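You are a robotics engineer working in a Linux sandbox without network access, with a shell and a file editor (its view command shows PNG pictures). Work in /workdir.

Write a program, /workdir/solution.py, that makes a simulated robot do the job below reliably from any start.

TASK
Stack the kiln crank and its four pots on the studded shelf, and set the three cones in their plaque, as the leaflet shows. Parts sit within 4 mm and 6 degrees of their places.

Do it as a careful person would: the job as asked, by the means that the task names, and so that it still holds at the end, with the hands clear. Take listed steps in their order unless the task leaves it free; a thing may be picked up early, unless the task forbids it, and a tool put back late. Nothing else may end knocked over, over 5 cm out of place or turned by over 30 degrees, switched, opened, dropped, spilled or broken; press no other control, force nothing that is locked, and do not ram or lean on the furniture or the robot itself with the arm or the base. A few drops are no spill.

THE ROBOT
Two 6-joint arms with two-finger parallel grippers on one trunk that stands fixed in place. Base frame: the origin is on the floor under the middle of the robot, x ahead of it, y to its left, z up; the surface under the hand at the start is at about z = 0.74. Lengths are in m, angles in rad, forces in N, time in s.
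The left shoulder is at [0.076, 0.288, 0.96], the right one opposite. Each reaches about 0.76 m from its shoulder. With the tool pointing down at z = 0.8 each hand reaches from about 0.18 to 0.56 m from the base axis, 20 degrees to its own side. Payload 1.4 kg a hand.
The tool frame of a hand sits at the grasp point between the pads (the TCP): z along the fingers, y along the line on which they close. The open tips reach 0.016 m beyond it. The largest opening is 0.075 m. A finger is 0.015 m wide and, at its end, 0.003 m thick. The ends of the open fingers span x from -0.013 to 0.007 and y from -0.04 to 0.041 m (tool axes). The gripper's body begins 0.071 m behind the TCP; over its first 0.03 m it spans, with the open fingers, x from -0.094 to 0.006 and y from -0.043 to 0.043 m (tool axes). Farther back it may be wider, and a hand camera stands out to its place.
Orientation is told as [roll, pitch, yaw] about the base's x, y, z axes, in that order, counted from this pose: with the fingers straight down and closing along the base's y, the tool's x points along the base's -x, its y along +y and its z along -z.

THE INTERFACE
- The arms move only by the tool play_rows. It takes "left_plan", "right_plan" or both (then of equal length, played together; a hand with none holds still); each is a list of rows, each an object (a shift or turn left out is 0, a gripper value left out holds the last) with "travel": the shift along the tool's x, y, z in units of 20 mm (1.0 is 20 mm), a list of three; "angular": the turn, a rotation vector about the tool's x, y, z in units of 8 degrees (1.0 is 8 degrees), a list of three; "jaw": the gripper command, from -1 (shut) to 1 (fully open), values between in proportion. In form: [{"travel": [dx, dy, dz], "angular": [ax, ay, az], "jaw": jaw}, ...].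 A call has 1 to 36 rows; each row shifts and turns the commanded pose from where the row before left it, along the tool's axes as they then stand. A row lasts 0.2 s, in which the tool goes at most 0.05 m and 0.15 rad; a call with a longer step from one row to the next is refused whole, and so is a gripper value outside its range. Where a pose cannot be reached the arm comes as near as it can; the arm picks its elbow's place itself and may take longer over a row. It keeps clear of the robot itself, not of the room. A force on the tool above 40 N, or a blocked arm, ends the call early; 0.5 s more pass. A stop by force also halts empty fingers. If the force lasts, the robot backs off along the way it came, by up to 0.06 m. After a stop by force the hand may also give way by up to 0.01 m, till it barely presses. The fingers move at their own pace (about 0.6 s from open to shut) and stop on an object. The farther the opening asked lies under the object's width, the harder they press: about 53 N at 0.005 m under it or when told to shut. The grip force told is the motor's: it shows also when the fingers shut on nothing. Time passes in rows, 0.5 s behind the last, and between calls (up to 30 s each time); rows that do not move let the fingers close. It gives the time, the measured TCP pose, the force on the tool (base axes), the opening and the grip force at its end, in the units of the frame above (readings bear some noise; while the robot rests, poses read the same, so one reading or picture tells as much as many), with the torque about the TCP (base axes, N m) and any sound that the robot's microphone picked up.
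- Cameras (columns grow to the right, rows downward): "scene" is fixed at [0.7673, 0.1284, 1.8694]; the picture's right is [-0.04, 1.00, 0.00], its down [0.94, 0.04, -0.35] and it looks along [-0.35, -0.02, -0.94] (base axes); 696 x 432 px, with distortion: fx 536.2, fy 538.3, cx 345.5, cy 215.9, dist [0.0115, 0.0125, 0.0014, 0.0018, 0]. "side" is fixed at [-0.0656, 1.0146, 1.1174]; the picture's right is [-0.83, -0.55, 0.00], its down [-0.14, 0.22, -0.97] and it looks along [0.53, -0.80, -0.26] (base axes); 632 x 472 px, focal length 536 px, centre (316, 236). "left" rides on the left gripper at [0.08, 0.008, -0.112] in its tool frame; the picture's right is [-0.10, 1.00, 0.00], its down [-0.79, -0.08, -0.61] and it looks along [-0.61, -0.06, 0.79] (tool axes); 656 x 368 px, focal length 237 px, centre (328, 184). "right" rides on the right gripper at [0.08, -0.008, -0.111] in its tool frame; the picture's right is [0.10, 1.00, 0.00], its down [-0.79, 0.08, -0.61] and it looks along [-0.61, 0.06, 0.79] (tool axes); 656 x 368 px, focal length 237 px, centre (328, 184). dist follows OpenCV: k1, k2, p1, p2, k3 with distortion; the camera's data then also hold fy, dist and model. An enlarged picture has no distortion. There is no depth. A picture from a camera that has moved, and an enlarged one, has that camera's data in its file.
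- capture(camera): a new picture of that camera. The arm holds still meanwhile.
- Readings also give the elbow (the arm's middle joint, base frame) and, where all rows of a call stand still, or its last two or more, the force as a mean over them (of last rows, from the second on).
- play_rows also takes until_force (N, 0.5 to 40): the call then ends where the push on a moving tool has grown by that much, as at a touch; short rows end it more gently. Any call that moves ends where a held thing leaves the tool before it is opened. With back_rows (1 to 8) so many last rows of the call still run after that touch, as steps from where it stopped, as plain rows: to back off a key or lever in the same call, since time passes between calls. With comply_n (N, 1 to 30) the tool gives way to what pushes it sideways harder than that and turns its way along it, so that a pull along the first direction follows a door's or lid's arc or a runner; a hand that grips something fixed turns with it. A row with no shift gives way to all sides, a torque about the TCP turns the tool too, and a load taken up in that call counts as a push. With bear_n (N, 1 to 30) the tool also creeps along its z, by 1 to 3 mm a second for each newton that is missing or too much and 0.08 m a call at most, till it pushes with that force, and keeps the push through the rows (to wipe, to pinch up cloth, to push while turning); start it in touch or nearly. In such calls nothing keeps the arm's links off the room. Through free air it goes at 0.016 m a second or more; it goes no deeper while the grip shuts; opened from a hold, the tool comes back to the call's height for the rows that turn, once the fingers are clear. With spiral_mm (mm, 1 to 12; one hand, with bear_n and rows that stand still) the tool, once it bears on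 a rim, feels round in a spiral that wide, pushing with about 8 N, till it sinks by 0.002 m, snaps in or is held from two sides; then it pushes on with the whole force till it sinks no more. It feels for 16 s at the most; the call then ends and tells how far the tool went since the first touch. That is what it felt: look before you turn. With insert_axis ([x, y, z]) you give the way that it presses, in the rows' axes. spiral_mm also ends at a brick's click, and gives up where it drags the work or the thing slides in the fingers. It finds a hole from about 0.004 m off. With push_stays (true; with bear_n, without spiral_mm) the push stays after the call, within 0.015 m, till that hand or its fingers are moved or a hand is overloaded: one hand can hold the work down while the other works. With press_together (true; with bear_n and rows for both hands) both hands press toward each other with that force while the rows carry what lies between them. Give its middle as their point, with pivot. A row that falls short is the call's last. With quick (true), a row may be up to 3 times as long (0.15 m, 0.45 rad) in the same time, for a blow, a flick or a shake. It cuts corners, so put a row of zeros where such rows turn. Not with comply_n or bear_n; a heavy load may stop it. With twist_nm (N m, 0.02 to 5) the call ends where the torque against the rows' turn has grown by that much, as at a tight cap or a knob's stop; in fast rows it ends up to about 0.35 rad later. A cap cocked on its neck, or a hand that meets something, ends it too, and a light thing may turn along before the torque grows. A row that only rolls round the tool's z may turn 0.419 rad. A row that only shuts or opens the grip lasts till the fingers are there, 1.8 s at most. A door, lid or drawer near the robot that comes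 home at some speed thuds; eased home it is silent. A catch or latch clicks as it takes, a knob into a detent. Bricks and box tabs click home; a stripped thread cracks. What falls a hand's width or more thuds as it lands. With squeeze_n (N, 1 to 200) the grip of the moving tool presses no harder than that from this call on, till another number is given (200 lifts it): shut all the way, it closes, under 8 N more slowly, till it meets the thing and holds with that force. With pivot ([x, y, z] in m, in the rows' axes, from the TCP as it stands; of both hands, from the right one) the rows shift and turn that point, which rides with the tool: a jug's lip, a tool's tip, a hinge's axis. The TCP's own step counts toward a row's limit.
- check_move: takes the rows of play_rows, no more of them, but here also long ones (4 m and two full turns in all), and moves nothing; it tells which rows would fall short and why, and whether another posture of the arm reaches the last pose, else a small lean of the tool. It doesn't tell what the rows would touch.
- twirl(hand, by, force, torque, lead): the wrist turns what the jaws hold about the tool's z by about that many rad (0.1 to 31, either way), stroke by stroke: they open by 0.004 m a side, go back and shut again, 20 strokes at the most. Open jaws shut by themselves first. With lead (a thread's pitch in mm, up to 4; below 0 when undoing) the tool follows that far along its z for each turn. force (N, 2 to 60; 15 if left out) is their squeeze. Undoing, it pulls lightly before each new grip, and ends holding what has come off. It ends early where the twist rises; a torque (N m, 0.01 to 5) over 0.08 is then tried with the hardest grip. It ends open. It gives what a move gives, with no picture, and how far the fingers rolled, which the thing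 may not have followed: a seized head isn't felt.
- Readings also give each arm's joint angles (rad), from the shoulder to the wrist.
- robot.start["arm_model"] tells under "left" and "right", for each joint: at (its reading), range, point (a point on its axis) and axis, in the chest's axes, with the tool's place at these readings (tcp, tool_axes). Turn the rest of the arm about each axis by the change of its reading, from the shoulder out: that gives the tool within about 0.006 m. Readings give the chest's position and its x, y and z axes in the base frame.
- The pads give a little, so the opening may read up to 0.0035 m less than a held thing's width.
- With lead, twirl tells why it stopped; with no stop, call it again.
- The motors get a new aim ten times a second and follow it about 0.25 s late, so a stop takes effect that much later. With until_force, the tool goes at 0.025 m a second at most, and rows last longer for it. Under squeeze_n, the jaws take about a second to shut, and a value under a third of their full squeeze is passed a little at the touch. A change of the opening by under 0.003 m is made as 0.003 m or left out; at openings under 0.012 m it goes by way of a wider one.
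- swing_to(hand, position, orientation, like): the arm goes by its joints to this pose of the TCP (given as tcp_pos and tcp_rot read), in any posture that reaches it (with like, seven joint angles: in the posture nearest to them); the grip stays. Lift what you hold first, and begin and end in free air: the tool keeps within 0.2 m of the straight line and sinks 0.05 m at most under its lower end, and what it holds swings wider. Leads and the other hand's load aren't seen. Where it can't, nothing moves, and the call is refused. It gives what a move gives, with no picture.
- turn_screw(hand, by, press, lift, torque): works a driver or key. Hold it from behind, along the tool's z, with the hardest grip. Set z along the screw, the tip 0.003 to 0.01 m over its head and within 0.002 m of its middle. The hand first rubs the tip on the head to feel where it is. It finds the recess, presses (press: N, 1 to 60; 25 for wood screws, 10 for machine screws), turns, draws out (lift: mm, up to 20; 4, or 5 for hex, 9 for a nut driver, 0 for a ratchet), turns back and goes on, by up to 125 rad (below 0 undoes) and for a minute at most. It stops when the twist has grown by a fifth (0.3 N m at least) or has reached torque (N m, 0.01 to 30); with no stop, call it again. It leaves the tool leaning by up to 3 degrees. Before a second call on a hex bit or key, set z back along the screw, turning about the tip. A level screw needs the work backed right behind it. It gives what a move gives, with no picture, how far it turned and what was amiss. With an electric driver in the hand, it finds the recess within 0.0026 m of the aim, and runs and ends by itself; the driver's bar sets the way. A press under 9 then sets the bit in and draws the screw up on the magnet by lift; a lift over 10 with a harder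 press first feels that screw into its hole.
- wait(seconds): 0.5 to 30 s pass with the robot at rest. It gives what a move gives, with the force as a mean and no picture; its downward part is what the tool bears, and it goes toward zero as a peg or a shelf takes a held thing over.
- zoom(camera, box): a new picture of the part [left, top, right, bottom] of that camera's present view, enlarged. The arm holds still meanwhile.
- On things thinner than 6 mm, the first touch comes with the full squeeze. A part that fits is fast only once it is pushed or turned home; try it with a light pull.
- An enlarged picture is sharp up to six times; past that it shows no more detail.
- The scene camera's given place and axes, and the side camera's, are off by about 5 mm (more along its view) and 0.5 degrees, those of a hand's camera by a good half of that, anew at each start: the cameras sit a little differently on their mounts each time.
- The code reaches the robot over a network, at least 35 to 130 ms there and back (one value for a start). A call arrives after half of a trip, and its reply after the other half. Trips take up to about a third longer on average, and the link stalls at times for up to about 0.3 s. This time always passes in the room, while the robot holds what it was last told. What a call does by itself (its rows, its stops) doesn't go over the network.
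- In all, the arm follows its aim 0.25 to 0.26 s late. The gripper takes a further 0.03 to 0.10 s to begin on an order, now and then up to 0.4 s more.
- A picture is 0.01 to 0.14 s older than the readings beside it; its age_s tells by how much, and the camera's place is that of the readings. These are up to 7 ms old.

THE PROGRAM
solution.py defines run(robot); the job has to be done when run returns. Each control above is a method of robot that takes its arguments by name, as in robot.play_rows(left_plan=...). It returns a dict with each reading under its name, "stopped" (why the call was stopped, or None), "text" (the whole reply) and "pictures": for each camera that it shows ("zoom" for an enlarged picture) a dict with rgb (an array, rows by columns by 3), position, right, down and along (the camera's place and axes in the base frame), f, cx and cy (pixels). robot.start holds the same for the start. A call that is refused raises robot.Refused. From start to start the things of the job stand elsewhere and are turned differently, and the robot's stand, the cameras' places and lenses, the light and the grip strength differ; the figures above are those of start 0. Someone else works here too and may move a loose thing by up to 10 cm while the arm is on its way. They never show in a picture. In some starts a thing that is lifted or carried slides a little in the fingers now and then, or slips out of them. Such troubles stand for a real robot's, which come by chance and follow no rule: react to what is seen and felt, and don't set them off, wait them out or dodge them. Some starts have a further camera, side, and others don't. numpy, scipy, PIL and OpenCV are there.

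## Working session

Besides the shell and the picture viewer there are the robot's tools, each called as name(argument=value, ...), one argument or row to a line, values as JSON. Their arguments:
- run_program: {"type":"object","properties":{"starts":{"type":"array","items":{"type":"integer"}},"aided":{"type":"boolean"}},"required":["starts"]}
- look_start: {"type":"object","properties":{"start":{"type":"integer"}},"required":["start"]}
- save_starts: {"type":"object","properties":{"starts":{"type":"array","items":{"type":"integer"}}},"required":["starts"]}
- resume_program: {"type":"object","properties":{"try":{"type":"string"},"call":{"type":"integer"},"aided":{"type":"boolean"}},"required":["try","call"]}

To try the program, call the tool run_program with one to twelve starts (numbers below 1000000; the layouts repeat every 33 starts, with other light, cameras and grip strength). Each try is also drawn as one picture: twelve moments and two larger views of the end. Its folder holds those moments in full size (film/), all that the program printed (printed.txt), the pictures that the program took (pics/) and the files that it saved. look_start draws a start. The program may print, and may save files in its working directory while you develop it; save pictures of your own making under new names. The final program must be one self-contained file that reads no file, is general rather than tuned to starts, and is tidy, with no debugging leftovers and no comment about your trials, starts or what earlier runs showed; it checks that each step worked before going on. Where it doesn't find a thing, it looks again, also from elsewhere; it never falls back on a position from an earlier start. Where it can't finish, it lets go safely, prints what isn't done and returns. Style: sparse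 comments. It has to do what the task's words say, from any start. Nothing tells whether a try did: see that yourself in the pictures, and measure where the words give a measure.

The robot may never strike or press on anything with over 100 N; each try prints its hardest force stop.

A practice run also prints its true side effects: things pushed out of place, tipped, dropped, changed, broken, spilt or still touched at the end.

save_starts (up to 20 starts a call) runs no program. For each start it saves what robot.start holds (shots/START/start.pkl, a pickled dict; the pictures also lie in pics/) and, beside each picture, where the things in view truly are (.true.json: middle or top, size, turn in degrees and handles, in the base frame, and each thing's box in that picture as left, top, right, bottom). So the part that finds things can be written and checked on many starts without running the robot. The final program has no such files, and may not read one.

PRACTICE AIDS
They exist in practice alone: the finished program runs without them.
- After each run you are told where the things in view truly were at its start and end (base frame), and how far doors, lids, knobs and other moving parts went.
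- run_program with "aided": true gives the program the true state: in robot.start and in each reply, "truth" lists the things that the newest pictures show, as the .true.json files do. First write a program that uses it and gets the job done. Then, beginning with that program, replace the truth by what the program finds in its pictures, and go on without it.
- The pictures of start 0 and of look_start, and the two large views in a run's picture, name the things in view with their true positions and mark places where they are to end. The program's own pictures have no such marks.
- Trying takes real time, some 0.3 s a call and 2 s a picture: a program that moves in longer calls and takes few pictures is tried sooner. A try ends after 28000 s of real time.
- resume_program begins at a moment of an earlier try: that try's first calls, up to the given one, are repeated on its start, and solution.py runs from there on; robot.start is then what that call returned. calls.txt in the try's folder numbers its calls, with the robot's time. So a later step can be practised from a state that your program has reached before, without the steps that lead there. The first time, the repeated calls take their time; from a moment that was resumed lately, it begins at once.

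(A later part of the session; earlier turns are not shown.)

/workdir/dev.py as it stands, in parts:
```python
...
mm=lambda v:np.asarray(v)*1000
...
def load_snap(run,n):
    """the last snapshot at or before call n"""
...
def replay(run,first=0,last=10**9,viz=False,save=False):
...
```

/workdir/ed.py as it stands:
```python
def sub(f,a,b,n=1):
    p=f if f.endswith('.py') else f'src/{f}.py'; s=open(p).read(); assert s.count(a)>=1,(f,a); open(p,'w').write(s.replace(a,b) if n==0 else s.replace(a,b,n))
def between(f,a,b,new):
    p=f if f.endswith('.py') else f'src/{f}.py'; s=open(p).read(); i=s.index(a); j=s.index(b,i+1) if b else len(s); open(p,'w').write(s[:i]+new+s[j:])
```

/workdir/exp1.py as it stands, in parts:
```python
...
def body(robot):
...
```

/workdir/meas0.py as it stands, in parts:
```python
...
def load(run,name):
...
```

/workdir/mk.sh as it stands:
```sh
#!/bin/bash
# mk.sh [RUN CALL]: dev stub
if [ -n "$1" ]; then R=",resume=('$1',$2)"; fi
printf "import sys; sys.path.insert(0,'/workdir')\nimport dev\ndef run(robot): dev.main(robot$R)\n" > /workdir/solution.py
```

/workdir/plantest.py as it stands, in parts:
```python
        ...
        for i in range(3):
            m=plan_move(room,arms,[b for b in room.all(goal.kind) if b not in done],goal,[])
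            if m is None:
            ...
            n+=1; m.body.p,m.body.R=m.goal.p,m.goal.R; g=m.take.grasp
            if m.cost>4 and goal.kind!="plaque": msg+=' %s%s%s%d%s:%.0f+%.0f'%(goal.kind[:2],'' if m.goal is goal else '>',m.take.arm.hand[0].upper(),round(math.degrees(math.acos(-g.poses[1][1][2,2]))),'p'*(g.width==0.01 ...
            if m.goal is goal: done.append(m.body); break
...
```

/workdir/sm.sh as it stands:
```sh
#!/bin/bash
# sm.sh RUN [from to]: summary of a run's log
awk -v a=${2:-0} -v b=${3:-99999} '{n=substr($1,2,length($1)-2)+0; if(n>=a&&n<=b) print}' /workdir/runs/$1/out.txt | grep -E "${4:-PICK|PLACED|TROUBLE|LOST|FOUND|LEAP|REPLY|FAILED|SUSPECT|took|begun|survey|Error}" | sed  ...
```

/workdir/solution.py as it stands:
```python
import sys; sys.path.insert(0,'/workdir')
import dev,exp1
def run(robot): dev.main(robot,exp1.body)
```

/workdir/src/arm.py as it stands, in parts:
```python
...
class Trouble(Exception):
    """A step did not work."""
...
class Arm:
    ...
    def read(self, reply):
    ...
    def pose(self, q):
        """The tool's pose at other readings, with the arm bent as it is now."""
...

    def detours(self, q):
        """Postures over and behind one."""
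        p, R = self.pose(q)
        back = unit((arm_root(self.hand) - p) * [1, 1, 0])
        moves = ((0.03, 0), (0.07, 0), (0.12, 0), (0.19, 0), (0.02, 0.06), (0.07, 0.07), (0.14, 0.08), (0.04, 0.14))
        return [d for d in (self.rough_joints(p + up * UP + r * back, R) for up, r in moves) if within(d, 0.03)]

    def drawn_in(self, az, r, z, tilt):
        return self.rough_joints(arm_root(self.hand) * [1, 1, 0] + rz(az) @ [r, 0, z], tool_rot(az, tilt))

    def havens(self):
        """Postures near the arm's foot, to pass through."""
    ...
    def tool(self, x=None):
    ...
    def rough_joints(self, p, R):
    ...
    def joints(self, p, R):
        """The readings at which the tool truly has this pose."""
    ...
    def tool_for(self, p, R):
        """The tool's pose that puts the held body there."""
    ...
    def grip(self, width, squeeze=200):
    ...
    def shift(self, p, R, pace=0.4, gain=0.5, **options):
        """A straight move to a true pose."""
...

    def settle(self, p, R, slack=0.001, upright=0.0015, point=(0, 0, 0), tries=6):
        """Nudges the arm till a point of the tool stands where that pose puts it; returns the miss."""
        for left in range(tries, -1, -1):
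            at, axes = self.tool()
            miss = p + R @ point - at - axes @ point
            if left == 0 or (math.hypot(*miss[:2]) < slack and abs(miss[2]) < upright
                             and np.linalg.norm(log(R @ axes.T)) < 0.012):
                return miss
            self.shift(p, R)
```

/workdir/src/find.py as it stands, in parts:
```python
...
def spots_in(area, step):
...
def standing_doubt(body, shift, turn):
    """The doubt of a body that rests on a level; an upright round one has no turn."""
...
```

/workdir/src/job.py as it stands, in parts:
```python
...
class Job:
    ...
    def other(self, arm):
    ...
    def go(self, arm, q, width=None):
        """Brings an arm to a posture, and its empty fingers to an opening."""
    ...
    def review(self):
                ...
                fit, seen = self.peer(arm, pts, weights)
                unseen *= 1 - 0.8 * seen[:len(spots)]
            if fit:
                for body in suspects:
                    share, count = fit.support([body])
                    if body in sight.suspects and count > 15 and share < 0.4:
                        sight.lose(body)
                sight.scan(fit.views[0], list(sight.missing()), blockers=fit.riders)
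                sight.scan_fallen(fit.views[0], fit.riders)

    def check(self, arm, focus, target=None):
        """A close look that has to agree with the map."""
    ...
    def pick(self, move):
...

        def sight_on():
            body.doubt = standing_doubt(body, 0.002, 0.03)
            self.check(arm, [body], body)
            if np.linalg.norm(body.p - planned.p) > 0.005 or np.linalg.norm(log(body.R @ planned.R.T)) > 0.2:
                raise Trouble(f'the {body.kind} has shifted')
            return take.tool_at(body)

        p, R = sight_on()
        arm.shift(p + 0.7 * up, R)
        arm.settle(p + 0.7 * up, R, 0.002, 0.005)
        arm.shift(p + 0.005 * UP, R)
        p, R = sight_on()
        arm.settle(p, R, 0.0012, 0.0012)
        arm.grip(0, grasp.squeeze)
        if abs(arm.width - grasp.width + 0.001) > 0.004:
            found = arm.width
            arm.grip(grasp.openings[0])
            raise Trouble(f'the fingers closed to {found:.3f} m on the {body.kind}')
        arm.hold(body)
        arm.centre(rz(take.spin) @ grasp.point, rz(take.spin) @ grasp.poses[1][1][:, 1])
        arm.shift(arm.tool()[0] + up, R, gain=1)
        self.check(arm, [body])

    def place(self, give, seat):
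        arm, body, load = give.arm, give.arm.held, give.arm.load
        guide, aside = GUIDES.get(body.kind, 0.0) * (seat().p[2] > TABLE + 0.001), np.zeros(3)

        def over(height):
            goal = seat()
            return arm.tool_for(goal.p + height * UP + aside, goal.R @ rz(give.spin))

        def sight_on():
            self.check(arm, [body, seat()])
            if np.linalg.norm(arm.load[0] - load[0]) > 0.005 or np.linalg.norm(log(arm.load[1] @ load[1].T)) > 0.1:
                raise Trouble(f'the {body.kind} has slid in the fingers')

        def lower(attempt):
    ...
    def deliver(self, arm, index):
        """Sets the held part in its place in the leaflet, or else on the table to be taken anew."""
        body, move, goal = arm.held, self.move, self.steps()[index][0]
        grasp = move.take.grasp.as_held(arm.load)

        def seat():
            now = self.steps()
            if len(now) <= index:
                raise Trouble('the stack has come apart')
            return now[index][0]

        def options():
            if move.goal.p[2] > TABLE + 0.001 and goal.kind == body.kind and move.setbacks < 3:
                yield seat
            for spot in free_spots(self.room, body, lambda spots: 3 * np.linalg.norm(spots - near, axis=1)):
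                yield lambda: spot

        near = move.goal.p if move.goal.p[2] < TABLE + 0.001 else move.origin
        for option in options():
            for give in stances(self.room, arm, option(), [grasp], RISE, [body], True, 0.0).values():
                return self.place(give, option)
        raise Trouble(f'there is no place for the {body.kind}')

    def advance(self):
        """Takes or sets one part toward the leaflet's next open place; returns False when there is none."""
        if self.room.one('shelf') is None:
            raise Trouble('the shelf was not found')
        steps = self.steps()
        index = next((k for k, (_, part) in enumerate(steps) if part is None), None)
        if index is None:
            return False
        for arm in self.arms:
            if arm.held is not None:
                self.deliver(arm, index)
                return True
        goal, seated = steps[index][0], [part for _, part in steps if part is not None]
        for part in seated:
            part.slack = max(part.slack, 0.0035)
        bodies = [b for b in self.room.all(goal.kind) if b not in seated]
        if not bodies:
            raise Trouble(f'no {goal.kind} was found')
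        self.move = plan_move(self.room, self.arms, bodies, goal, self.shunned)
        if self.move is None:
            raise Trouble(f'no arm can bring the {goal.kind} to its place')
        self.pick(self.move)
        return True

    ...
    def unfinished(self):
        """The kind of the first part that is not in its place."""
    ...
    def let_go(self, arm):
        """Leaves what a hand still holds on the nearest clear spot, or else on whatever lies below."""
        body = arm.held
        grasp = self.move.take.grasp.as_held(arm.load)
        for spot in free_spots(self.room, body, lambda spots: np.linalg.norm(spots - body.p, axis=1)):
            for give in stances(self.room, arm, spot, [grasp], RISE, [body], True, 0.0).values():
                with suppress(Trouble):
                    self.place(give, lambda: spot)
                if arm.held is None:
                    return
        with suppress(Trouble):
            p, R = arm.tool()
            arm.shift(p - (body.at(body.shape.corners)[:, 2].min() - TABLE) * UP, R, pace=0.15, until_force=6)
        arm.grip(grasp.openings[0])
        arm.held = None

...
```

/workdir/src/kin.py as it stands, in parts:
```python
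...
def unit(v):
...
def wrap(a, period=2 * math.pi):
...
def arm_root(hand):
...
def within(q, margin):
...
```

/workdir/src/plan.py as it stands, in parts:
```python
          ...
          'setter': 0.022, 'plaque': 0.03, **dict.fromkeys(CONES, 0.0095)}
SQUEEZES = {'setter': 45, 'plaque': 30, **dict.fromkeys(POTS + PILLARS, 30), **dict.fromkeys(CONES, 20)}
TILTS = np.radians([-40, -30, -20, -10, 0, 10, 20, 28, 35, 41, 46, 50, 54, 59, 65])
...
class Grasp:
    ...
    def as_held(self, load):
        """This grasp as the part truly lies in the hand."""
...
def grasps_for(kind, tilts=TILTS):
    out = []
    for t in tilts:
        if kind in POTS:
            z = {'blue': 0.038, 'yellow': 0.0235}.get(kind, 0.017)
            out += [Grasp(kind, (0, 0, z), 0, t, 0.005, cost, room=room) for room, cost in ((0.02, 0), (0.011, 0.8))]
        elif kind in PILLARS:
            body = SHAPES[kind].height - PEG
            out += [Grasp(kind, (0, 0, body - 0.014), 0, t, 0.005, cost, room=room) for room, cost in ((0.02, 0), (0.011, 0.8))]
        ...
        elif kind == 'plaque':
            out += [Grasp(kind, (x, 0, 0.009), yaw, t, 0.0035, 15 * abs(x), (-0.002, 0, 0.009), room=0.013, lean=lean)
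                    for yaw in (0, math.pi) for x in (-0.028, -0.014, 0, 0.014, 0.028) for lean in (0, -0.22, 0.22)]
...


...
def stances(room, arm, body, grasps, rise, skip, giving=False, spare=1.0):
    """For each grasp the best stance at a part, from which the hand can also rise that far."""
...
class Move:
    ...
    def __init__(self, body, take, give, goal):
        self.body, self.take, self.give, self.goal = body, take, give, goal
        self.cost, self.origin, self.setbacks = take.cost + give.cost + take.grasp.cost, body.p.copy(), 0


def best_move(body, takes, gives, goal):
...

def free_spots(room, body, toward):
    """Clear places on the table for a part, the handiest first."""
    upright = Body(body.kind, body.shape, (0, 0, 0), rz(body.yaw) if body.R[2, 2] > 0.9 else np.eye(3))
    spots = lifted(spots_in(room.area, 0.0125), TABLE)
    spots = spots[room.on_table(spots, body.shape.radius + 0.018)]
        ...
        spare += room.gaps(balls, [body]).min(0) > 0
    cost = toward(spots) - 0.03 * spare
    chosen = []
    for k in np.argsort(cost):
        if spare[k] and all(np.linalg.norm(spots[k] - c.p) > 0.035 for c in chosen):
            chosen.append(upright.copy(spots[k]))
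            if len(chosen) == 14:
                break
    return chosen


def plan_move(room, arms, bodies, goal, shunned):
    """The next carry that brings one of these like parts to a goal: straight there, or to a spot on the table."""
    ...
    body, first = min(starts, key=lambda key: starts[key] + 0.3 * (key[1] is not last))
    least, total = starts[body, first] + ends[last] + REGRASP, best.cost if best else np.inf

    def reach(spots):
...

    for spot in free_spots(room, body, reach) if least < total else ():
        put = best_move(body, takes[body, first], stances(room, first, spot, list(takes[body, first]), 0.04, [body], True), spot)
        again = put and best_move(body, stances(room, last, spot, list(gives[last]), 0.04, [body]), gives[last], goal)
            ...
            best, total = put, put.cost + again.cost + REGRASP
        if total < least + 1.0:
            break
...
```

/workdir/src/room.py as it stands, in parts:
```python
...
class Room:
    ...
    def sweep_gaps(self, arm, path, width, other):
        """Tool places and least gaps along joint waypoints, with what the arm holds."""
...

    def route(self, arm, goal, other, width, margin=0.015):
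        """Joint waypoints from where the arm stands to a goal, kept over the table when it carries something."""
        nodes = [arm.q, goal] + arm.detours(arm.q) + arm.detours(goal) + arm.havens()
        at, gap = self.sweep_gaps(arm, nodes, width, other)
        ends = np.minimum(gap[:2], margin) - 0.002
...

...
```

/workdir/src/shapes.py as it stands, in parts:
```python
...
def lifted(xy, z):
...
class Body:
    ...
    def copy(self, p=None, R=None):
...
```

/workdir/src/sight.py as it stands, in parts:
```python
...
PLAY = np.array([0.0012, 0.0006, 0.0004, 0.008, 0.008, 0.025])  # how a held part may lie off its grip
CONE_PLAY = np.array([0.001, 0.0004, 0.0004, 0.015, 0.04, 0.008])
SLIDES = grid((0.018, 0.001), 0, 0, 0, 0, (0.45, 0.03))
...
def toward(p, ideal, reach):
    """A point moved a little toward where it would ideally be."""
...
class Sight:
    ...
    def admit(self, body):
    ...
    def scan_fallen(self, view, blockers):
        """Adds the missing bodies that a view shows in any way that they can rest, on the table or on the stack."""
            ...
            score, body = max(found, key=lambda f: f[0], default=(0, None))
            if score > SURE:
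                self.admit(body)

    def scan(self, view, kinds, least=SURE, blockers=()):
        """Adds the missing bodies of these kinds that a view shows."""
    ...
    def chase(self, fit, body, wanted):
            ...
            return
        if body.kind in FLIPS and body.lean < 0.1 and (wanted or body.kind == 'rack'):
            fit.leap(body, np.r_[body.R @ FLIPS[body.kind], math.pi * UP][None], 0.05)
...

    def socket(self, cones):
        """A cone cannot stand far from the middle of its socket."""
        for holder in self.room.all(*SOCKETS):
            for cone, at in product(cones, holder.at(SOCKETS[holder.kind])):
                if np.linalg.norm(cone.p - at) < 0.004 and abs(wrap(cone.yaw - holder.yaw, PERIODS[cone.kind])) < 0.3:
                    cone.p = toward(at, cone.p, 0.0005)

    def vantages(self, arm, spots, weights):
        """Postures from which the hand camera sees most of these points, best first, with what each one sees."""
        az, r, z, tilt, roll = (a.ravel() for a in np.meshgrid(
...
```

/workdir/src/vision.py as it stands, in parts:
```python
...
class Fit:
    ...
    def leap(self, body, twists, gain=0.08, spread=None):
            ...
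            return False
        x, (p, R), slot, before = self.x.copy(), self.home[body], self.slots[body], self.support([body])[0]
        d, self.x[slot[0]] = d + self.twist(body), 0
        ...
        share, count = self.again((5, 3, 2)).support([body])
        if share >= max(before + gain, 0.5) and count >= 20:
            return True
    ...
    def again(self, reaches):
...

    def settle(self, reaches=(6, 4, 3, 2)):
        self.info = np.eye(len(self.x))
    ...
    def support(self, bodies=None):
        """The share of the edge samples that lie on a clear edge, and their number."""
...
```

```bash
cd /workdir && python - <<'E'
from ed import *
between('job','        def sight_on():\n            self.check(arm, [body, seat()])','        goal = seat()\n        arm.grip(','''        def sight_on():
            for near in self.room.all('plaque', *CONES) if body.kind in CONES else ():
                near.doubt = np.maximum(near.doubt, standing_doubt(near, 0.001, 0.01))
            self.check(arm, [body, seat()])
            if np.linalg.norm(arm.load[0] - load[0]) > 0.005 or np.linalg.norm(log(arm.load[1] @ load[1].T)) > 0.1:
                raise Trouble(f'the {body.kind} has slid in the fingers')

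        def lower(attempt):
            for depth in (0.004, 0.006) if guide else ():
                arm.shift(*over(guide - depth), pace=0.15, gain=0)
                if body.p[2] - seat().p[2] > guide - depth + 0.0035 and (attempt < 3 or body.kind in CONES):
                    return False
            arm.shift(*over(0.0), pace=0.15, gain=0)
            arm.droop = arm.bare_droop
            arm.shift(*over(-0.002 if guide else -0.0007), pace=0.15, gain=0)
            off = body.p - seat().p
            if guide:
                return off[2] < (0.005 if body.kind in CONES else 0.002)
            return off[2] < (0.007 if attempt else 0.002) and math.hypot(*off[:2]) < 0.0015 + 0.0004 * attempt

        self.go(arm, arm.joints(*over(RISE)))
        sight_on()
        hover = guide + (0.006 if body.kind == 'plaque' else 0.003)
        for attempt, beyond in enumerate((0, -0.0017, 0.0017, 0, -0.0033, 0.0033)):
            aside = unit((body.p - arm.eye().p) * [1, 1, 0]) * beyond * (guide > 0)
            arm.shift(*over(hover + 0.006))
            sight_on()
            loaded = arm.droop
            if arm.settle(*over(hover), 0.0007 if body.kind in CONES else 0.001, 0.0015, arm.load[0])[2] > -0.0025:
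                loaded = arm.droop
            if lower(attempt):
                break
            arm.droop = loaded
        else:
            raise Trouble(f'the {body.kind} does not go home')
''')
between('arm','    def settle(self','', '''    def settle(self, p, R, slack=0.001, upright=0.0015, point=(0, 0, 0), tries=6):
        """Nudges the arm till a point of the tool stands where that pose puts it, or is held up; returns the miss."""
        before = -math.inf
        for left in range(tries, -1, -1):
            at, axes = self.tool()
            miss = p + R @ point - at - axes @ point
            there = math.hypot(*miss[:2]) < slack and abs(miss[2]) < upright and np.linalg.norm(log(R @ axes.T)) < 0.012
            if there or left == 0 or 0.8 * before > miss[2] < -0.0025 > before:
                return miss
            before = miss[2]
            self.shift(p, R)
''')
sub('sight',"CONE_PLAY = np.array([0.001, 0.0004,","CONE_PLAY = np.array([0.0003, 0.0015,")
sub('sight',"if body.kind in FLIPS and body.lean < 0.1 and (wanted or body.kind == 'rack'):","if body.kind in FLIPS and body.lean < 0.1 and body.p[2] < TABLE + 0.01 and (wanted or body.kind == 'rack'):")
between('sight','    def socket(self, cones):','    def vantages(','''    def socket(self, cones):
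        """A cone cannot stand far from the middle of its socket, nor turned in it."""
        for holder in self.room.all(*SOCKETS):
            for cone, at in product(cones, holder.at(SOCKETS[holder.kind])):
                turn = wrap(cone.yaw - holder.yaw, PERIODS[cone.kind])
                if np.linalg.norm(cone.p - at) < 0.004 and (abs(turn) < 0.3 or holder.kind == 'plaque'):
                    cone.p, cone.R = toward(at, cone.p, 0.0005), rz(cone.yaw - turn + np.clip(turn, -0.03, 0.03))

''')
sub('vision',"x, (p, R), slot, before = self.x.copy(), self.home[body], self.slots[body], self.support([body])[0]","x, (p, R), slot, (before, samples) = self.x.copy(), self.home[body], self.slots[body], self.support([body])")
sub('vision',"if share >= max(before + gain, 0.5) and count >= 20:","if share >= max(before + gain, 0.5) and count >= 20 and share * count > 0.9 * before * samples:")
sub('plan',"'plaque': 30,","'plaque': 50,")
sub('plan',"0.0035, 15 * abs(x), (","0.0035, 2500 * x * x, (")
E
cat tmp/prior1.txt; python dev.py 015_start1 708 732 | grep -E "look|LEAP|TROUB" | cut -c1-150;  python dev.py 015_start1 800 842 | grep -E "look|LEAP|TROUB|PICK" | cut -c1-150; python dev.py 015_start3 795 812 | grep -E "look|LEAP|TROUB|PICK" | cut -c1-150
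```

```text
[699]   look r [-0.5 -0.3  0.1  0.3  0.3  0.2] 0.91/968  teal [ 0.1  0.5  0.   0.   0.  -6.5] 0.92/183  6s
[704]   look r [-0.4 -0.3 -0.2 -1.2 -0.7 -0.3] 0.72/1018  teal [-0.6 -0.4  0.   0.   0.  -1.8] 0.86/183  5s
[710]   look r [-0.3 -0.1  0.3 -0.7  0.3  0.8] 0.87/1240  teal [  2.    0.4   0.1 -15.2 -28.3  -7. ] 0.87/126  4s
[713]   look r [-0.7 -0.8 -0.  -0.4 -1.4  0.7] 0.82/2179  teal [  1.4   1.2   0.2  -0.5 -30.   -5.2] 0.87/108  3s
[716]   look r [ 0.3 -1.  -0.1  0.3 -0.  -0.4] 0.83/1972  teal [  1.5   1.    0.2  -1.8 -32.8  -1.8] 0.86/114  3s
[723]   look r [-0.4  1.   0.4  0.9 -0.4  0.5] 0.72/1963  teal [  1.3   1.1   0.1  -1.3 -26.6  -6.9] 0.88/116  2s
[729]   LEAP short [-0.3  0.4  0. ] [0. 0. 0.] 0.37->0.84/95
[730]   look r [ 1.4 -1.9 -0.  -0.2  0.2 -2.1] 0.75/1912  teal [  1.2   1.1   0.2  -1.5 -27.1  -2.6] 0.87/114  4s
[800] PICK purple right [409.6  63.8 761.1] -> [409.1  63.6 761.1] tilt 50 pt [ 0.  -1.5 42. ] cost 1.9+1.3
[804]   look r [-0.6  0.2  0.2  2.   0.7  0.5] 0.84/3102  purple [  0.3   0.1   0.    0.    0.  -42.1] 0.95/247  6s
[809]   look r [-0.4  0.   0.1  0.2  0.6 -0.1] 0.82/3109  purple [-0.1 -0.   0.   0.   0.  -7.2] 0.96/247  5s
[814]   look r [-0.7  0.2 -0.6  0.5 -0.6  2.3] 0.86/2837  purple [ 1.   0.4  0.2 -1.7 -2.6 -6. ] 0.99/195  4s
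[817]   look r [ 1.  -1.  -0.1  0.6 -0.  -1. ] 0.85/3329  purple [ 1.   0.5  0.2  2.5 -0.3 -5.5] 0.98/148  4s
[820]   look r [-0.2  0.3  0.3 -0.2 -0.7  0.6] 0.83/3185  purple [ 0.9  0.5  0.2  4.4  0.7 -7.5] 0.98/170  4s
[827]   look r [ 0.9 -1.5 -0.6 -1.9  1.1 -2.3] 0.84/3222  purple [ 0.9  0.7  0.2  9.   3.1 -6.5] 0.98/167  3s
[833]   look r [-1.   1.4  0.2  1.1 -0.3  2.5] 0.85/3260  purple [ 0.9  0.8  0.2 10.6  3.8 -6.9] 0.98/167  3s
[840]   look r [ 1.2 -1.1 -0.2  0.3  0.3 -1.9] 0.84/3251  purple [ 0.8  0.8  0.2 10.8  4.1 -7.1] 0.97/166  3s
[785] PICK purple right [405.4 -67.3 745.1] -> [436.   87.8 761.1] tilt 50 pt [ 0.  -1.5 42. ] cost 0.5+1.1
[792]   look r [ 0.5  0.2  0.2 -0.6  1.9  1. ] 0.83/2324  purple [0.3 1.  0.  0.  0.  4.4] 0.96/244  4s
[796]   look r [-0.4  1.3  0.  -0.4  0.5  2. ] 0.80/2247  purple [ 0.1  0.5  0.   0.   0.  10.8] 0.97/246  4s
[802]   look r [ 0.1 -0.9  0.1 -0.1 -0.1 -2.3] 0.84/2310  purple [ 1.   1.   0.5  8.5  3.1 -9.2] 0.97/190  2s
[805]   look r [-0.1 -0.7 -0.3  0.4 -0.2  0.3] 0.79/3114  purple [  1.    0.9   0.4  12.2   3.8 -10.5] 0.95/148  1s
[808]   look r [ 0.1 -0.1 -0.   1.   0.9  0.3] 0.83/3300  purple [  1.1   1.1   0.4  14.2   4.5 -10.2] 0.95/161  2s
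```

```bash
cd /workdir && cat tmp/prior1.txt; for s in 1 2 3 4 5 6; do echo == $s; ./sm.sh 015_start$s 0 9999 "TROUBLE|LOST|FOUND|FAILED|took|begun|survey" | cut -c1-110| head -30; done; ./sm.sh 015_start5 0 9999 SUSPECT | sed 's/look.*SUSPECT//' | head -30
```

```text
['1.2', '0.6'] blue 6 err out,side,up / twist [ 0.6 -0.3 -0.  -0.1 -0.1 -0. ] [0.3 0.6 0.2 0.7 0.1 0.3]
['1.2', '0.6'] pink 6 err out,side,up / twist [ 1.  -0.  -0.3 -0.7  0.1  0.2] [0.8 0.3 0.7 0.7 0.2 0.5]
['1.2', '0.6'] green 5 err out,side,up / twist [ 1.2 -0.  -0.4 -0.4 -0.1 -0.4] [0.5 0.1 0.8 1.  0.2 0.2]
['1.2', '0.6'] tall 12 err out,side,up / twist [ 0.2 -0.2 -0.2  1.   0.1  0.2] [0.6 0.5 0.4 0.8 0.3 0.4]
== 1
[11] survey 42s [230. -442.] {} vs truth 16/16 shift [1.4 -1.2] turn -0.4 rms 0.4 max 0.7
[28] begun 135s {} vs truth 16/16 shift [1.5 -1.3] turn -0.4 rms 0.8 max 1.4
[545] TROUBLE the left arm was stopped: stopped in row 4 (left hand): the held thing left the tool; the comman
[598] LOST yellow [511. 88. 942.]
[598] FOUND yellow [517.4 83.1 942. ] lean 0
[753] TROUBLE the teal does not go home
[860] TROUBLE the purple does not go home
[912] TROUBLE the purple does not go home
[956] TROUBLE the purple does not go home
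[1040] took 3050s
== 2
[11] survey 58s [324. -492.] {} vs truth 16/16 shift [-3.4 -1.7] turn -0.6 rms 0.7 max 1.6
[28] begun 148s {} vs truth 16/16 shift [-3.3 -1.5] turn -0.6 rms 0.9 max 1.9
[616] TROUBLE the plaque has slid in the fingers
[624] TROUBLE the plaque has slid in the fingers
[629] TROUBLE the plaque has slid in the fingers
[631] TROUBLE there is no place for the plaque
[633] TROUBLE there is no place for the plaque
[635] TROUBLE there is no place for the plaque
[636] TROUBLE there is no place for the plaque
[637] TROUBLE there is no place for the plaque
[638] TROUBLE there is no place for the plaque
[639] TROUBLE there is no place for the plaque
[640] TROUBLE there is no place for the plaque
[641] TROUBLE the right arm was stopped: stopped in row 3 (right hand): the force on the tool changed by as mu
[644] took 1885s
== 3
[12] survey 60s [276. -438.] {} vs truth 16/16 shift [-3.8 2.3] turn 0.3 rms 0.5 max 0.8
[29] begun 154s {} vs truth 16/16 shift [-3.7 2.3] turn 0.3 rms 0.7 max 1.3
[396] TROUBLE the yellow is not where it was
[846] TROUBLE the purple does not go home
[893] TROUBLE the purple does not go home
[939] TROUBLE the purple does not go home
[999] took 2807s
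== 4
[11] survey 61s [276. -344.] {} vs truth 16/16 shift [-2.1 -3.9] turn -0.1 rms 0.7 max 1.6
[28] begun 159s {} vs truth 16/16 shift [-2. -3.9] turn -0.1 rms 1.1 max 2.3
[67] TROUBLE the tall is not where it was
[70] LOST tall [453.2 63.3 740. ]
[70] LOST blue [547.1 196.8 756. ]
[70] LOST short [522.6 -20.5 740. ]
[70] FOUND tall [515.4 -239.3 752.4] lean 90
[70] FOUND short [436.9 -274.9 752.4] lean 90
[82] LOST tall [515.5 -239.2 752.4]
[82] LOST short [435.2 -275. 752.4]
[82] FOUND tall [449.4 66.8 752.4] lean 90
[92] FOUND short [523.3 -20.6 740. ] lean 0
[110] TROUBLE no blue was found
[113] LOST short [309.7 327.7 740. ]
[113] FOUND short [584.2 49.2 756. ] lean 0
[124] LOST short [584.6 50.5 756. ]
[124] FOUND short [309.8 327.8 740. ] lean 0
[135] LOST short [363.1 -3.2 740. ]
[137] FOUND short [671.9 323.8 768.4] lean 90
[141] LOST short [671.9 323.8 768.4]
[141] FOUND short [695.6 454.3 752.4] lean 90
[145] LOST short [695.6 454.3 752.4]
[149] FOUND short [363.1 -2.8 740. ] lean 0
[149] TROUBLE no blue was found
[168] LOST short [363.1 -3.1 740. ]
[172] FOUND short [441.3 -333.8 752.4] lean 90
[178] LOST short [441.3 -333.8 752.4]
[182] FOUND short [682.6 319.7 752.4] lean 90
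[186] TROUBLE no blue was found
[222] LOST short [309.9 327.7 740. ]
== 5
[9] survey 44s [180. -334.] {} vs truth 16/16 shift [-5.1 6.1] turn -0.1 rms 0.8 max 1.2
[26] begun 145s {} vs truth 16/16 shift [-5. 6.] turn -0.1 rms 0.8 max 1.3
[60] TROUBLE the tall is not where it was
[63] LOST short [393.1 2.6 740. ]
[63] LOST blue [451.7 216.4 756. ]
[63] LOST teal [261.1 15.5 745.1]
[63] LOST tall [321.2 58.3 740. ]
[63] FOUND tall [393.7 -189.2 740. ] lean 0
[63] FOUND short [273.5 -272.9 752.4] lean 90
[74] LOST short [269.9 117.5 740. ]
[74] LOST short [274.8 -271.3 752.4]
[79] LOST tall [393.5 -189. 740. ]
[79] FOUND short [269. 123.2 740. ] lean 0
[79] FOUND short [493.5 70.1 768.4] lean 90
[79] FOUND tall [389.7 -170. 752.4] lean 90
[85] LOST short [493.5 70.1 768.4]
[85] FOUND short [534.4 247.1 768.4] lean 90
[96] LOST short [329.2 -31.9 740. ]
[98] LOST tall [388.3 -171. 752.4]
[98] TROUBLE no blue was found
[109] FOUND short [393. 4.3 752.4] lean 90
[109] FOUND tall [307.6 104.9 752.4] lean 90
[112] LOST short [538.3 246.3 768.4]
[112] FOUND teal [256.9 12.4 745.1] lean 0
[112] FOUND short [637.5 87.5 768.4] lean 90
[122] LOST teal [257.1 11.3 745.1]
[124] FOUND teal [255.6 14.7 745.1] lean 0
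[145] LOST short [637.6 84.2 768.4]
[145] FOUND short [265.2 -271.9 752.4] lean 90
[145] TROUBLE no blue was found
== 6
[11] survey 57s [332. -444.] {} vs truth 16/16 shift [1.5 -4.8] turn -0.1 rms 0.4 max 1.0
[28] begun 138s {} vs truth 16/16 shift [1.4 -4.6] turn -0.1 rms 0.5 max 1.1
[581] TROUBLE the left arm has no free way
[583] TROUBLE the left arm has no free way
[585] TROUBLE the left arm has no free way
[653] TROUBLE the left arm has no free way
[655] TROUBLE the left arm has no free way
[657] TROUBLE the left arm has no free way
[686] TROUBLE the left arm has no free way
[688] TROUBLE the left arm has no free way
[690] TROUBLE the left arm has no free way
[832] TROUBLE the plaque has shifted
[841] TROUBLE the plaque has shifted
[843] took 2173s
[60]  [('short', '0.09/180'), ('blue', '0.11/86'), ('teal', '0.16/189'), ('tall', '
[63]  [('short', '0.23/61'), ('blue', '0.08/85'), ('teal', '0.22/34'), ('tall', '0.06/89')] 3s
[74]  [('short', '0.18/110'), ('short', '0.40/32'), ('tall', '0.08/13')] 7s
[79]  [('tall', '0.22/55')] 3s
[83]  [('short', '0.03/38')] 2s
[85]  [('short', '0.09/53')] 3s
[91]  [('short', '0.07/79'), ('tall', '0.33/51')] 4s
[96]  [('short', '0.15/57'), ('tall', '0.08/65')] 2s
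[98]  [('tall', '0.03/49')] 2s
[112]  [('short', '0.16/61'), ('short', '0.20/72')] 2s
[117]  [('teal', '0.29/32')] 2s
[122]  [('teal', '0.36/19')] 6s
[141]  [('teal', '0.26/38')] 2s
[143]  [('short', '0.07/81'), ('short', '0.06/67')] 3s
[145]  [('short', '0.05/64')] 3s
[159]  [('short', '0.06/66')] 4s
[164]  [('short', '0.12/61'), ('teal', '0.26/33')] 2s
[166]  [('short', '0.08/50'), ('teal', '0.19/14')] 6s
[168]  [('teal', '0.11/23')] 2s
[184]  [('teal', '0.15/46')] 3s
[186]  [('teal', '0.10/25'), ('short', '0.10/55')] 5s
[189]  [('short', '0.14/50')] 3s
[200]  [('short', '0.08/39')] 5s
[205]  [('short', '0.16/63')] 4s
[233]  [('short', '0.06/56')] 3s
[236]  [('short', '0.08/49')] 2s
[252]  [('short', '0.16/63')] 4s
[262]  [('rack', '0.32/137'), ('short', '0.24/45')] 2s
[267]  [('teal', '0.11/36')] 3s
[269]  [('teal', '0.13/52')] 2s
```

```bash
cd /workdir && cat > tmp/prof.py <<'E'
import sys; sys.path.insert(0,'/workdir')
import dev,cProfile,pstats,io,contextlib
pr=cProfile.Profile()
with contextlib.redirect_stdout(io.StringIO()):
    pr.enable(); dev.replay('015_start3',420,520); pr.disable()
pstats.Stats(pr).sort_stats('cumtime').print_stats(45)
E
OMP_NUM_THREADS=1 python tmp/prof.py | cut -c1-140 | sed 's#/workdir/src/##' | tail -52; nproc; env | grep -i thread
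```

```text
   Ordered by: cumulative time
   List reduced from 577 to 45 due to restriction <45>

   ncalls  tottime  percall  cumtime  percall filename:lineno(function)
        1    0.001    0.001    8.011    8.011 /workdir/dev.py:134(replay)
        1    0.000    0.000    7.555    7.555 /workdir/dev.py:120(run)
        1    0.000    0.000    7.555    7.555 job.py:407(run)
        1    0.000    0.000    7.555    7.555 job.py:359(work)
        1    0.000    0.000    7.541    7.541 job.py:303(advance)
        1    0.000    0.000    7.537    7.537 job.py:280(deliver)
     26/2    0.001    0.000    7.525    3.762 /workdir/dev.py:50(g)
        1    0.000    0.000    7.511    7.511 job.py:223(place)
        3    0.014    0.005    7.014    2.338 job.py:231(sight_on)
        3    0.000    0.000    6.987    2.329 job.py:184(check)
        3    0.003    0.001    6.839    2.280 sight.py:209(look)
        6    0.231    0.039    3.430    0.572 vision.py:276(settle)
       12    0.003    0.000    3.004    0.250 vision.py:189(trace)
      408    0.005    0.000    3.001    0.007 vision.py:190(<genexpr>)
      396    0.079    0.000    2.996    0.008 vision.py:108(__init__)
        3    0.000    0.000    2.977    0.992 vision.py:263(again)
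        3    0.001    0.000    2.278    0.759 sight.py:175(align)
      169    0.069    0.000    1.999    0.012 vision.py:94(hidden)
    12168    0.884    0.000    1.839    0.000 shapes.py:49(hides)
      537    0.258    0.000    1.125    0.002 vision.py:132(match)
        3    0.000    0.000    0.950    0.317 /workdir/dev.py:88(leap)
        3    0.000    0.000    0.920    0.307 vision.py:248(leap)
        3    0.035    0.012    0.920    0.307 vision.py:212(scores)
        6    0.229    0.038    0.844    0.141 vision.py:79(edge_map)
    50732    0.724    0.000    0.724    0.000 {method 'reduce' of 'numpy.ufunc' objects}
     1974    0.132    0.000    0.701    0.000 vision.py:158(slopes)
     1611    0.070    0.000    0.578    0.000 vision.py:141(<genexpr>)
  703/697    0.001    0.000    0.568    0.001 {built-in method builtins.next}
        3    0.000    0.000    0.561    0.187 vision.py:178(__init__)
      434    0.011    0.000    0.548    0.001 /workdir/dev.py:24(read_log)
      204    0.012    0.000    0.537    0.003 vision.py:306(support)
      396    0.115    0.000    0.527    0.001 shapes.py:120(contours)
       33    0.444    0.013    0.444    0.013 {imdecode}
     1147    0.162    0.000    0.430    0.000 vision.py:122(image)
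        6    0.016    0.003    0.284    0.047 vision.py:36(__init__)
     1118    0.005    0.000    0.283    0.000 {method 'mean' of 'numpy.ndarray' objects}
    55031    0.263    0.000    0.263    0.000 {built-in method numpy.array}
       18    0.003    0.000    0.262    0.015 arm.py:261(shift)
        2    0.001    0.000    0.245    0.122 arm.py:268(settle)
     1074    0.030    0.000    0.243    0.000 vision.py:5(lookup)


2
```

```bash
cd /workdir && cat > t.py <<'E'
import dev,sys,time
from dev import *
dev.OUT=sys.stdout
class Rb: n=0; Refused=RuntimeError
dev.ROBOT=Rb
for n in (581,653,686):
    job,k=load_snap('015_start6',n); arm=job.busy; room=job.room; body=arm.held
    steps=job.steps(); index=next(k for k,(_,p) in enumerate(steps) if p is None); goal=steps[index][0]
    grasp=job.move.take.grasp.as_held(arm.load)
    give=list(stances(room,arm,goal,[grasp],RISE,[body],True,0.0).values())[0]
    p,R=arm.tool_for(goal.p+RISE*UP,goal.R@rz(give.spin)); q=arm.joints(p,R)
    print(k,arm.hand,np.degrees(arm.q),np.degrees(q),mm(arm.tool()[0]),mm(p))
    nodes=[arm.q,q]+arm.detours(arm.q)+[q]+arm.detours(q)
    print(mm(room.sweep_gaps(arm,nodes,arm.width,job.other(arm))[1]))
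    t=time.time(); print(room.route(arm,q,job.other(arm),arm.width),time.time()-t)
    print(R.round(2).tolist())
E
python t.py
```

```text
581 left [-19.7  35.6 110.5  25.6 -49.8 -74.8] [-36.6  50.1  83.1   2.6  29.1  34.2] [390.3  71.3 789.6] [560.6   3.7 807.7]
[ 20.    4.6  20.   20.   20.   20.   20.   20.   20.   20.    4.6   5.1   5.8  11.9  20.  -16.9  -5.5  -1.5  -5.8]
None 5.57318639755249
[[-0.64, -0.05, 0.76], [-0.03, 1.0, 0.04], [-0.77, 0.0, -0.64]]
653 left [ -6.4  37.9 104.5  44.6 -45.3 -95. ] [-34.7  53.2  75.2  10.3  25.6  33.9] [410.  164.  789.1] [573.9   4.8 807.1]
[ 20.    2.5  20.   20.   20.   20.   20.   20.   20.   20.    2.5   3.8   3.9  15.4  20.  -22.1 -13.1  -6.6  -4.2]
None 3.7036020755767822
[[-0.69, -0.04, 0.72], [-0.03, 1.0, 0.03], [-0.72, 0.0, -0.69]]
686 left [ -8.5  37.4 105.9  41.6 -45.9 -92. ] [-33.8  56.   69.9  12.5  25.1  33.2] [406.  150.3 787.4] [588.5   5.9 806.3]
[ 19.8   4.7  19.8  19.8  20.   20.   20.   20.   20.   20.    4.7   4.8   4.9  19.   20.  -20.9 -16.7  -6.5  -3.7]
None 3.108595848083496
[[-0.69, -0.05, 0.72], [-0.03, 1.0, 0.03], [-0.72, 0.0, -0.69]]
```

```bash
cd /workdir && python - <<'E'
from ed import *
between('arm','    def detours(self, q):','    def drawn_in(','''    def detours(self, q, ways=1):
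        """Postures over one, and behind it or in more ways round it."""
        p, R = self.pose(q)
        back = unit((arm_root(self.hand) - p) * [1, 1, 0])
        moves = [up * UP for up in (0.03, 0.07, 0.12, 0.19)]
        moves += [up * UP + r * rz(k * 2 * math.pi / ways) @ back for k in range(ways)
                  for up, r in ((0.02, 0.06), (0.07, 0.07), (0.14, 0.08), (0.04, 0.14))]
        return [d for d in self.rough_joints(p + moves, R) if within(d, 0.03)]

''')
between('room','    def route(self','        at, gap = self.sweep_gaps(arm, nodes','''    def route(self, arm, goal, other, width):
        """Joint waypoints from where the arm stands to a goal, or None."""
        tries = ([arm.q, goal] + arm.detours(arm.q, ways) + arm.detours(goal, ways) + arm.havens() for ways in (1, 8))
        return next(filter(None, (self.link(arm, nodes, other, width) for nodes in tries)), None)

    def link(self, arm, nodes, other, width, margin=0.015):
        """The shortest free way from the first posture to the second, kept over the table when the arm carries something."""
''')
between('plan','def free_spots(','    spots = lifted(spots_in(room.area, 0.0125)','''def free_spots(room, body, toward):
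    """Clear places on the table for a part, the handiest first, each in several turns."""
    turns = sorted(wrap(np.arange(0, PERIODS.get(body.kind, 0.1) - 0.01, math.pi / 4)), key=abs)
''')
between('plan','    cost = toward(spots) - 0.03 * spare','def plan_move(','''    chosen = []
    for k in np.argsort(toward(spots) - 0.03 * spare):
        if spare[k] and len(chosen) < 14 and all(np.linalg.norm(spots[k] - c) > 0.035 for c in chosen):
            chosen.append(spots[k])
    return [body.copy(p, rz(body.yaw + turn)) for p in chosen for turn in turns]


''')
sub('plan',"self.cost, self.origin, self.setbacks = take.cost + give.cost + take.grasp.cost, body.p.copy(), 0","self.cost, self.origin, self.setbacks = take.cost + give.cost + take.grasp.cost, body.copy(), 0")
sub('plan',"def plan_move(room, arms, bodies, goal, shunned):","def plan_move(room, arms, bodies, goal, shunned, placed):")
sub('plan',"    least, total = starts[body, first] + ends[last] + REGRASP, best.cost if best else np.inf\n","    toll = REGRASP * (1 + placed.count(body))\n    least, total = starts[body, first] + ends[last] + toll, best.cost if best else np.inf\n")
between('plan',"        put = best_move(body, takes[body, first], stances(room, first","        if total < least + 1.0","""        again = best_move(body, stances(room, last, spot, list(gives[last]), 0.04, [body]), gives[last], goal)
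        if again and starts[body, first] + again.cost + toll < total:
            take = takes[body, first]
            put = best_move(body, take, stances(room, first, spot, list(take), 0.04, [body], True), spot)
            if put and put.cost + again.cost + toll < total:
                best, total = put, put.cost + again.cost + toll
""")
between('job',"        def options():","        for option in options():","""        def options():
            if move.goal.p[2] > TABLE + 0.001 and goal.kind == body.kind and move.setbacks < 3:
                yield seat
            spots = free_spots(self.room, body, lambda spots: 3 * np.linalg.norm(spots - home.p, axis=1), home.yaw)
            for spot in spots:
                yield lambda: spot

        home = move.goal if move.goal.p[2] < TABLE + 0.001 else move.origin
""")
sub('plan',"def free_spots(room, body, toward):","def free_spots(room, body, toward, yaw):")
sub('plan',"rz(body.yaw + turn)) for p in chosen","rz(yaw + turn)) for p in chosen")
sub('plan',"free_spots(room, body, reach) if","free_spots(room, body, reach, body.yaw) if")
sub('job',"np.linalg.norm(spots - body.p, axis=1)):","np.linalg.norm(spots - body.p, axis=1), body.yaw):")
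sub('job',"goal, self.shunned)","goal, self.shunned, self.placed)")
sub('plantest.py',"goal,[])","goal,[],[])")
sub('plantest.py','if m.cost>4 and goal.kind!="plaque"','if m.cost>4 or m.goal is not goal')
sub('sight',"            if score > SURE:\n                self.admit(body)\n\n    def scan(","            if score > SURE + 0.1:\n                self.admit(body)\n\n    def scan(")
sub('job',"                sight.scan_fallen(fit.views[0], fit.riders)\n","                sight.scan_fallen(fit.views[0], fit.riders)\n        sight.suspects.clear()\n")
E
python t.py | cut -c1-200; python plantest.py 6 19 7 13 0 2
```

```text
581 left [-19.7  35.6 110.5  25.6 -49.8 -74.8] [-36.6  50.1  83.1   2.6  29.1  34.2] [390.3  71.3 789.6] [560.6   3.7 807.7]
[ 20.    4.6  20.   20.   20.   20.   20.   20.   20.   20.    4.6   5.1   5.8  11.9  20.  -16.9  -5.5  -1.5  -5.8]
[array([-0.3,  0.5,  1.8,  0.7, -0.9, -1.3]), array([-0.9,  0.6,  1.8,  0.2,  0.7,  0.8]), array([-0.6,  0.9,  1.5,  0. ,  0.5,  0.6])] 6.236595153808594
[[-0.64, -0.05, 0.76], [-0.03, 1.0, 0.04], [-0.77, 0.0, -0.64]]
653 left [ -6.4  37.9 104.5  44.6 -45.3 -95. ] [-34.7  53.2  75.2  10.3  25.6  33.9] [410.  164.  789.1] [573.9   4.8 807.1]
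[ 20.    2.5  20.   20.   20.   20.   20.   20.   20.   20.    2.5   3.8   3.9  15.4  20.  -22.1 -13.1  -6.6  -4.2]
[array([-0.3,  0.4,  1.9,  0.8, -0.8, -1.4]), array([-0.9,  0.6,  1.7,  0.2,  0.6,  0.8]), array([-0.6,  0.9,  1.3,  0.2,  0.4,  0.6])] 7.208147764205933
[[-0.69, -0.04, 0.72], [-0.03, 1.0, 0.03], [-0.72, 0.0, -0.69]]
686 left [ -8.5  37.4 105.9  41.6 -45.9 -92. ] [-33.8  56.   69.9  12.5  25.1  33.2] [406.  150.3 787.4] [588.5   5.9 806.3]
[ 19.8   4.7  19.8  19.8  20.   20.   20.   20.   20.   20.    4.7   4.8   4.9  19.   20.  -20.9 -16.7  -6.5  -3.7]
[array([-0.3,  0.4,  1.9,  0.7, -0.8, -1.3]), array([-0.8,  0.6,  1.6,  0.2,  0.6,  0.8]), array([-0.6,  1. ,  1.2,  0.2,  0.4,  0.6])] 6.365674734115601
[[-0.69, -0.05, 0.72], [-0.03, 1.0, 0.03], [-0.72, 0.0, -0.69]]
6 21 4s  pl>L10:0+0 plL46:1+6 teL35:0+5 puR41:0+6
19 21 2s  sh>R28:0+0
7 22 6s  bl>R10:0+0 pl>L20:0+0 plL30:0+7
13 23 6s  sh>R10:0+0 shL65p:0+2 sh>R20:0+0 seL50:0+2 ye>R10:0+0 plL30:1+9
0 23 7s  sh>R0:0+0 ye>R10:0+0 pl>L0:0+0 plL30:0+8
2 22 3s  gr>R10:0+0 sh>R10:0+0 plR54:0+13
```

```bash
cd /workdir && cat > build.py <<'E'
# concatenates src/*.py into one file
import re,sys,ast
MODS='kin shapes vision find arm room plan sight job'.split()
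HEAD='''"""Stacks the kiln crank and its pots on the shelf, and sets the cones in their plaque.

Edge models of the parts are fitted to the pictures. The fits keep a map of the table up to date and teach each arm
where its hand truly is; the next step always follows from what the map shows to be unfinished."""
import copy
import heapq
import math
from contextlib import suppress
from itertools import permutations, product

import cv2
import numpy as np
from scipy.spatial import ConvexHull
from scipy.spatial.distance import cdist
from scipy.spatial.transform import Rotation
'''
TITLES={'kin':'Kinematics','shapes':'Shapes of the parts','vision':'Fitting shapes to pictures','find':'Finding parts','arm':'The arms','room':'Obstacles and routes','plan':'Grasps and carries','sight':'Keeping the map','job':'The job'}
out=HEAD
for m in MODS:
    s=open(f'src/{m}.py').read()
    for l in re.findall(r'^(?:import|from) .*$',s,re.M):
        assert l.split()[1] in MODS or l in HEAD,(m,l)
    s=re.sub(r'^(import|from) .*\n','',s,flags=re.M).strip('\n')
    out+=f'\n\n# {TITLES[m]}\n\n'+('\n' if s.startswith(('def ','class ')) else '')+s+'\n'
tree=ast.parse(out); names=[]
for n in tree.body:
    if isinstance(n,(ast.FunctionDef,ast.ClassDef)): names.append(n.name)
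    if isinstance(n,ast.Assign): names+=[x.id for t in n.targets for x in ast.walk(t) if isinstance(x,ast.Name)]
print('dups',{n for n in names if names.count(n)>1})
defs=names+[f.name for n in tree.body if isinstance(n,ast.ClassDef) for f in n.body if isinstance(f,ast.FunctionDef) and f.name[0]!='_']
print('unused',[n for n in defs if len(re.findall(r'\b%s\b'%n,out))<2])
print('long lines',sum(len(l)>130 for l in out.split('\n')),'lines',out.count('\n'))
open(sys.argv[1] if len(sys.argv)>1 else 'solution.py','w').write(out)
E
python build.py tmp/final.py && python -c "
import sys; sys.path.insert(0,'tmp'); import final; print('ok')"
/usr/bin/time -v python dev.py 015_start3 0 40 2>&1 | grep -E "Maximum res|Elapsed|survey|begun"; free -m; df -h /workdir | tail -1; du -sh runs
```

```text
dups set()
unused ['run']
long lines 6 lines 2159
ok
               total        used        free      shared  buff/cache   available
Mem:            3984         349        3438          13         424        3635
Swap:              0           0           0
/dev/vda        252G  4.5G   77G   6% /
2.2G	runs
```

```bash
cd /workdir && python - <<'E' 2>&1 | tail -4 | cut -c1-200
import dev,resource,time
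t=time.time(); dev.replay('015_start3',0,45); print(resource.getrusage(resource.RUSAGE_SELF).ru_maxrss/1000,'MB',time.time()-t)
E
./mk.sh; cat solution.py
```

```text
[42]   look r [-0.  -0.1 -0.6 -0.2 -0.1  0.2] 0.86/1160  blue [-1.1 -0.1  0.8 -3.1 25.4  0.2] 0.85/659  1s
[45]   look r [ 0.1  0.2 -0.6 -0.1  0.7 -0.2] 0.90/1796  blue [0.2 0.2 0.3 0.2 0.2 0.1] 0.82/514  1s
[46] END of replay play_rows play_rows
269.388 MB 33.953513860702515
import sys; sys.path.insert(0,'/workdir')
import dev
def run(robot): dev.main(robot)
```

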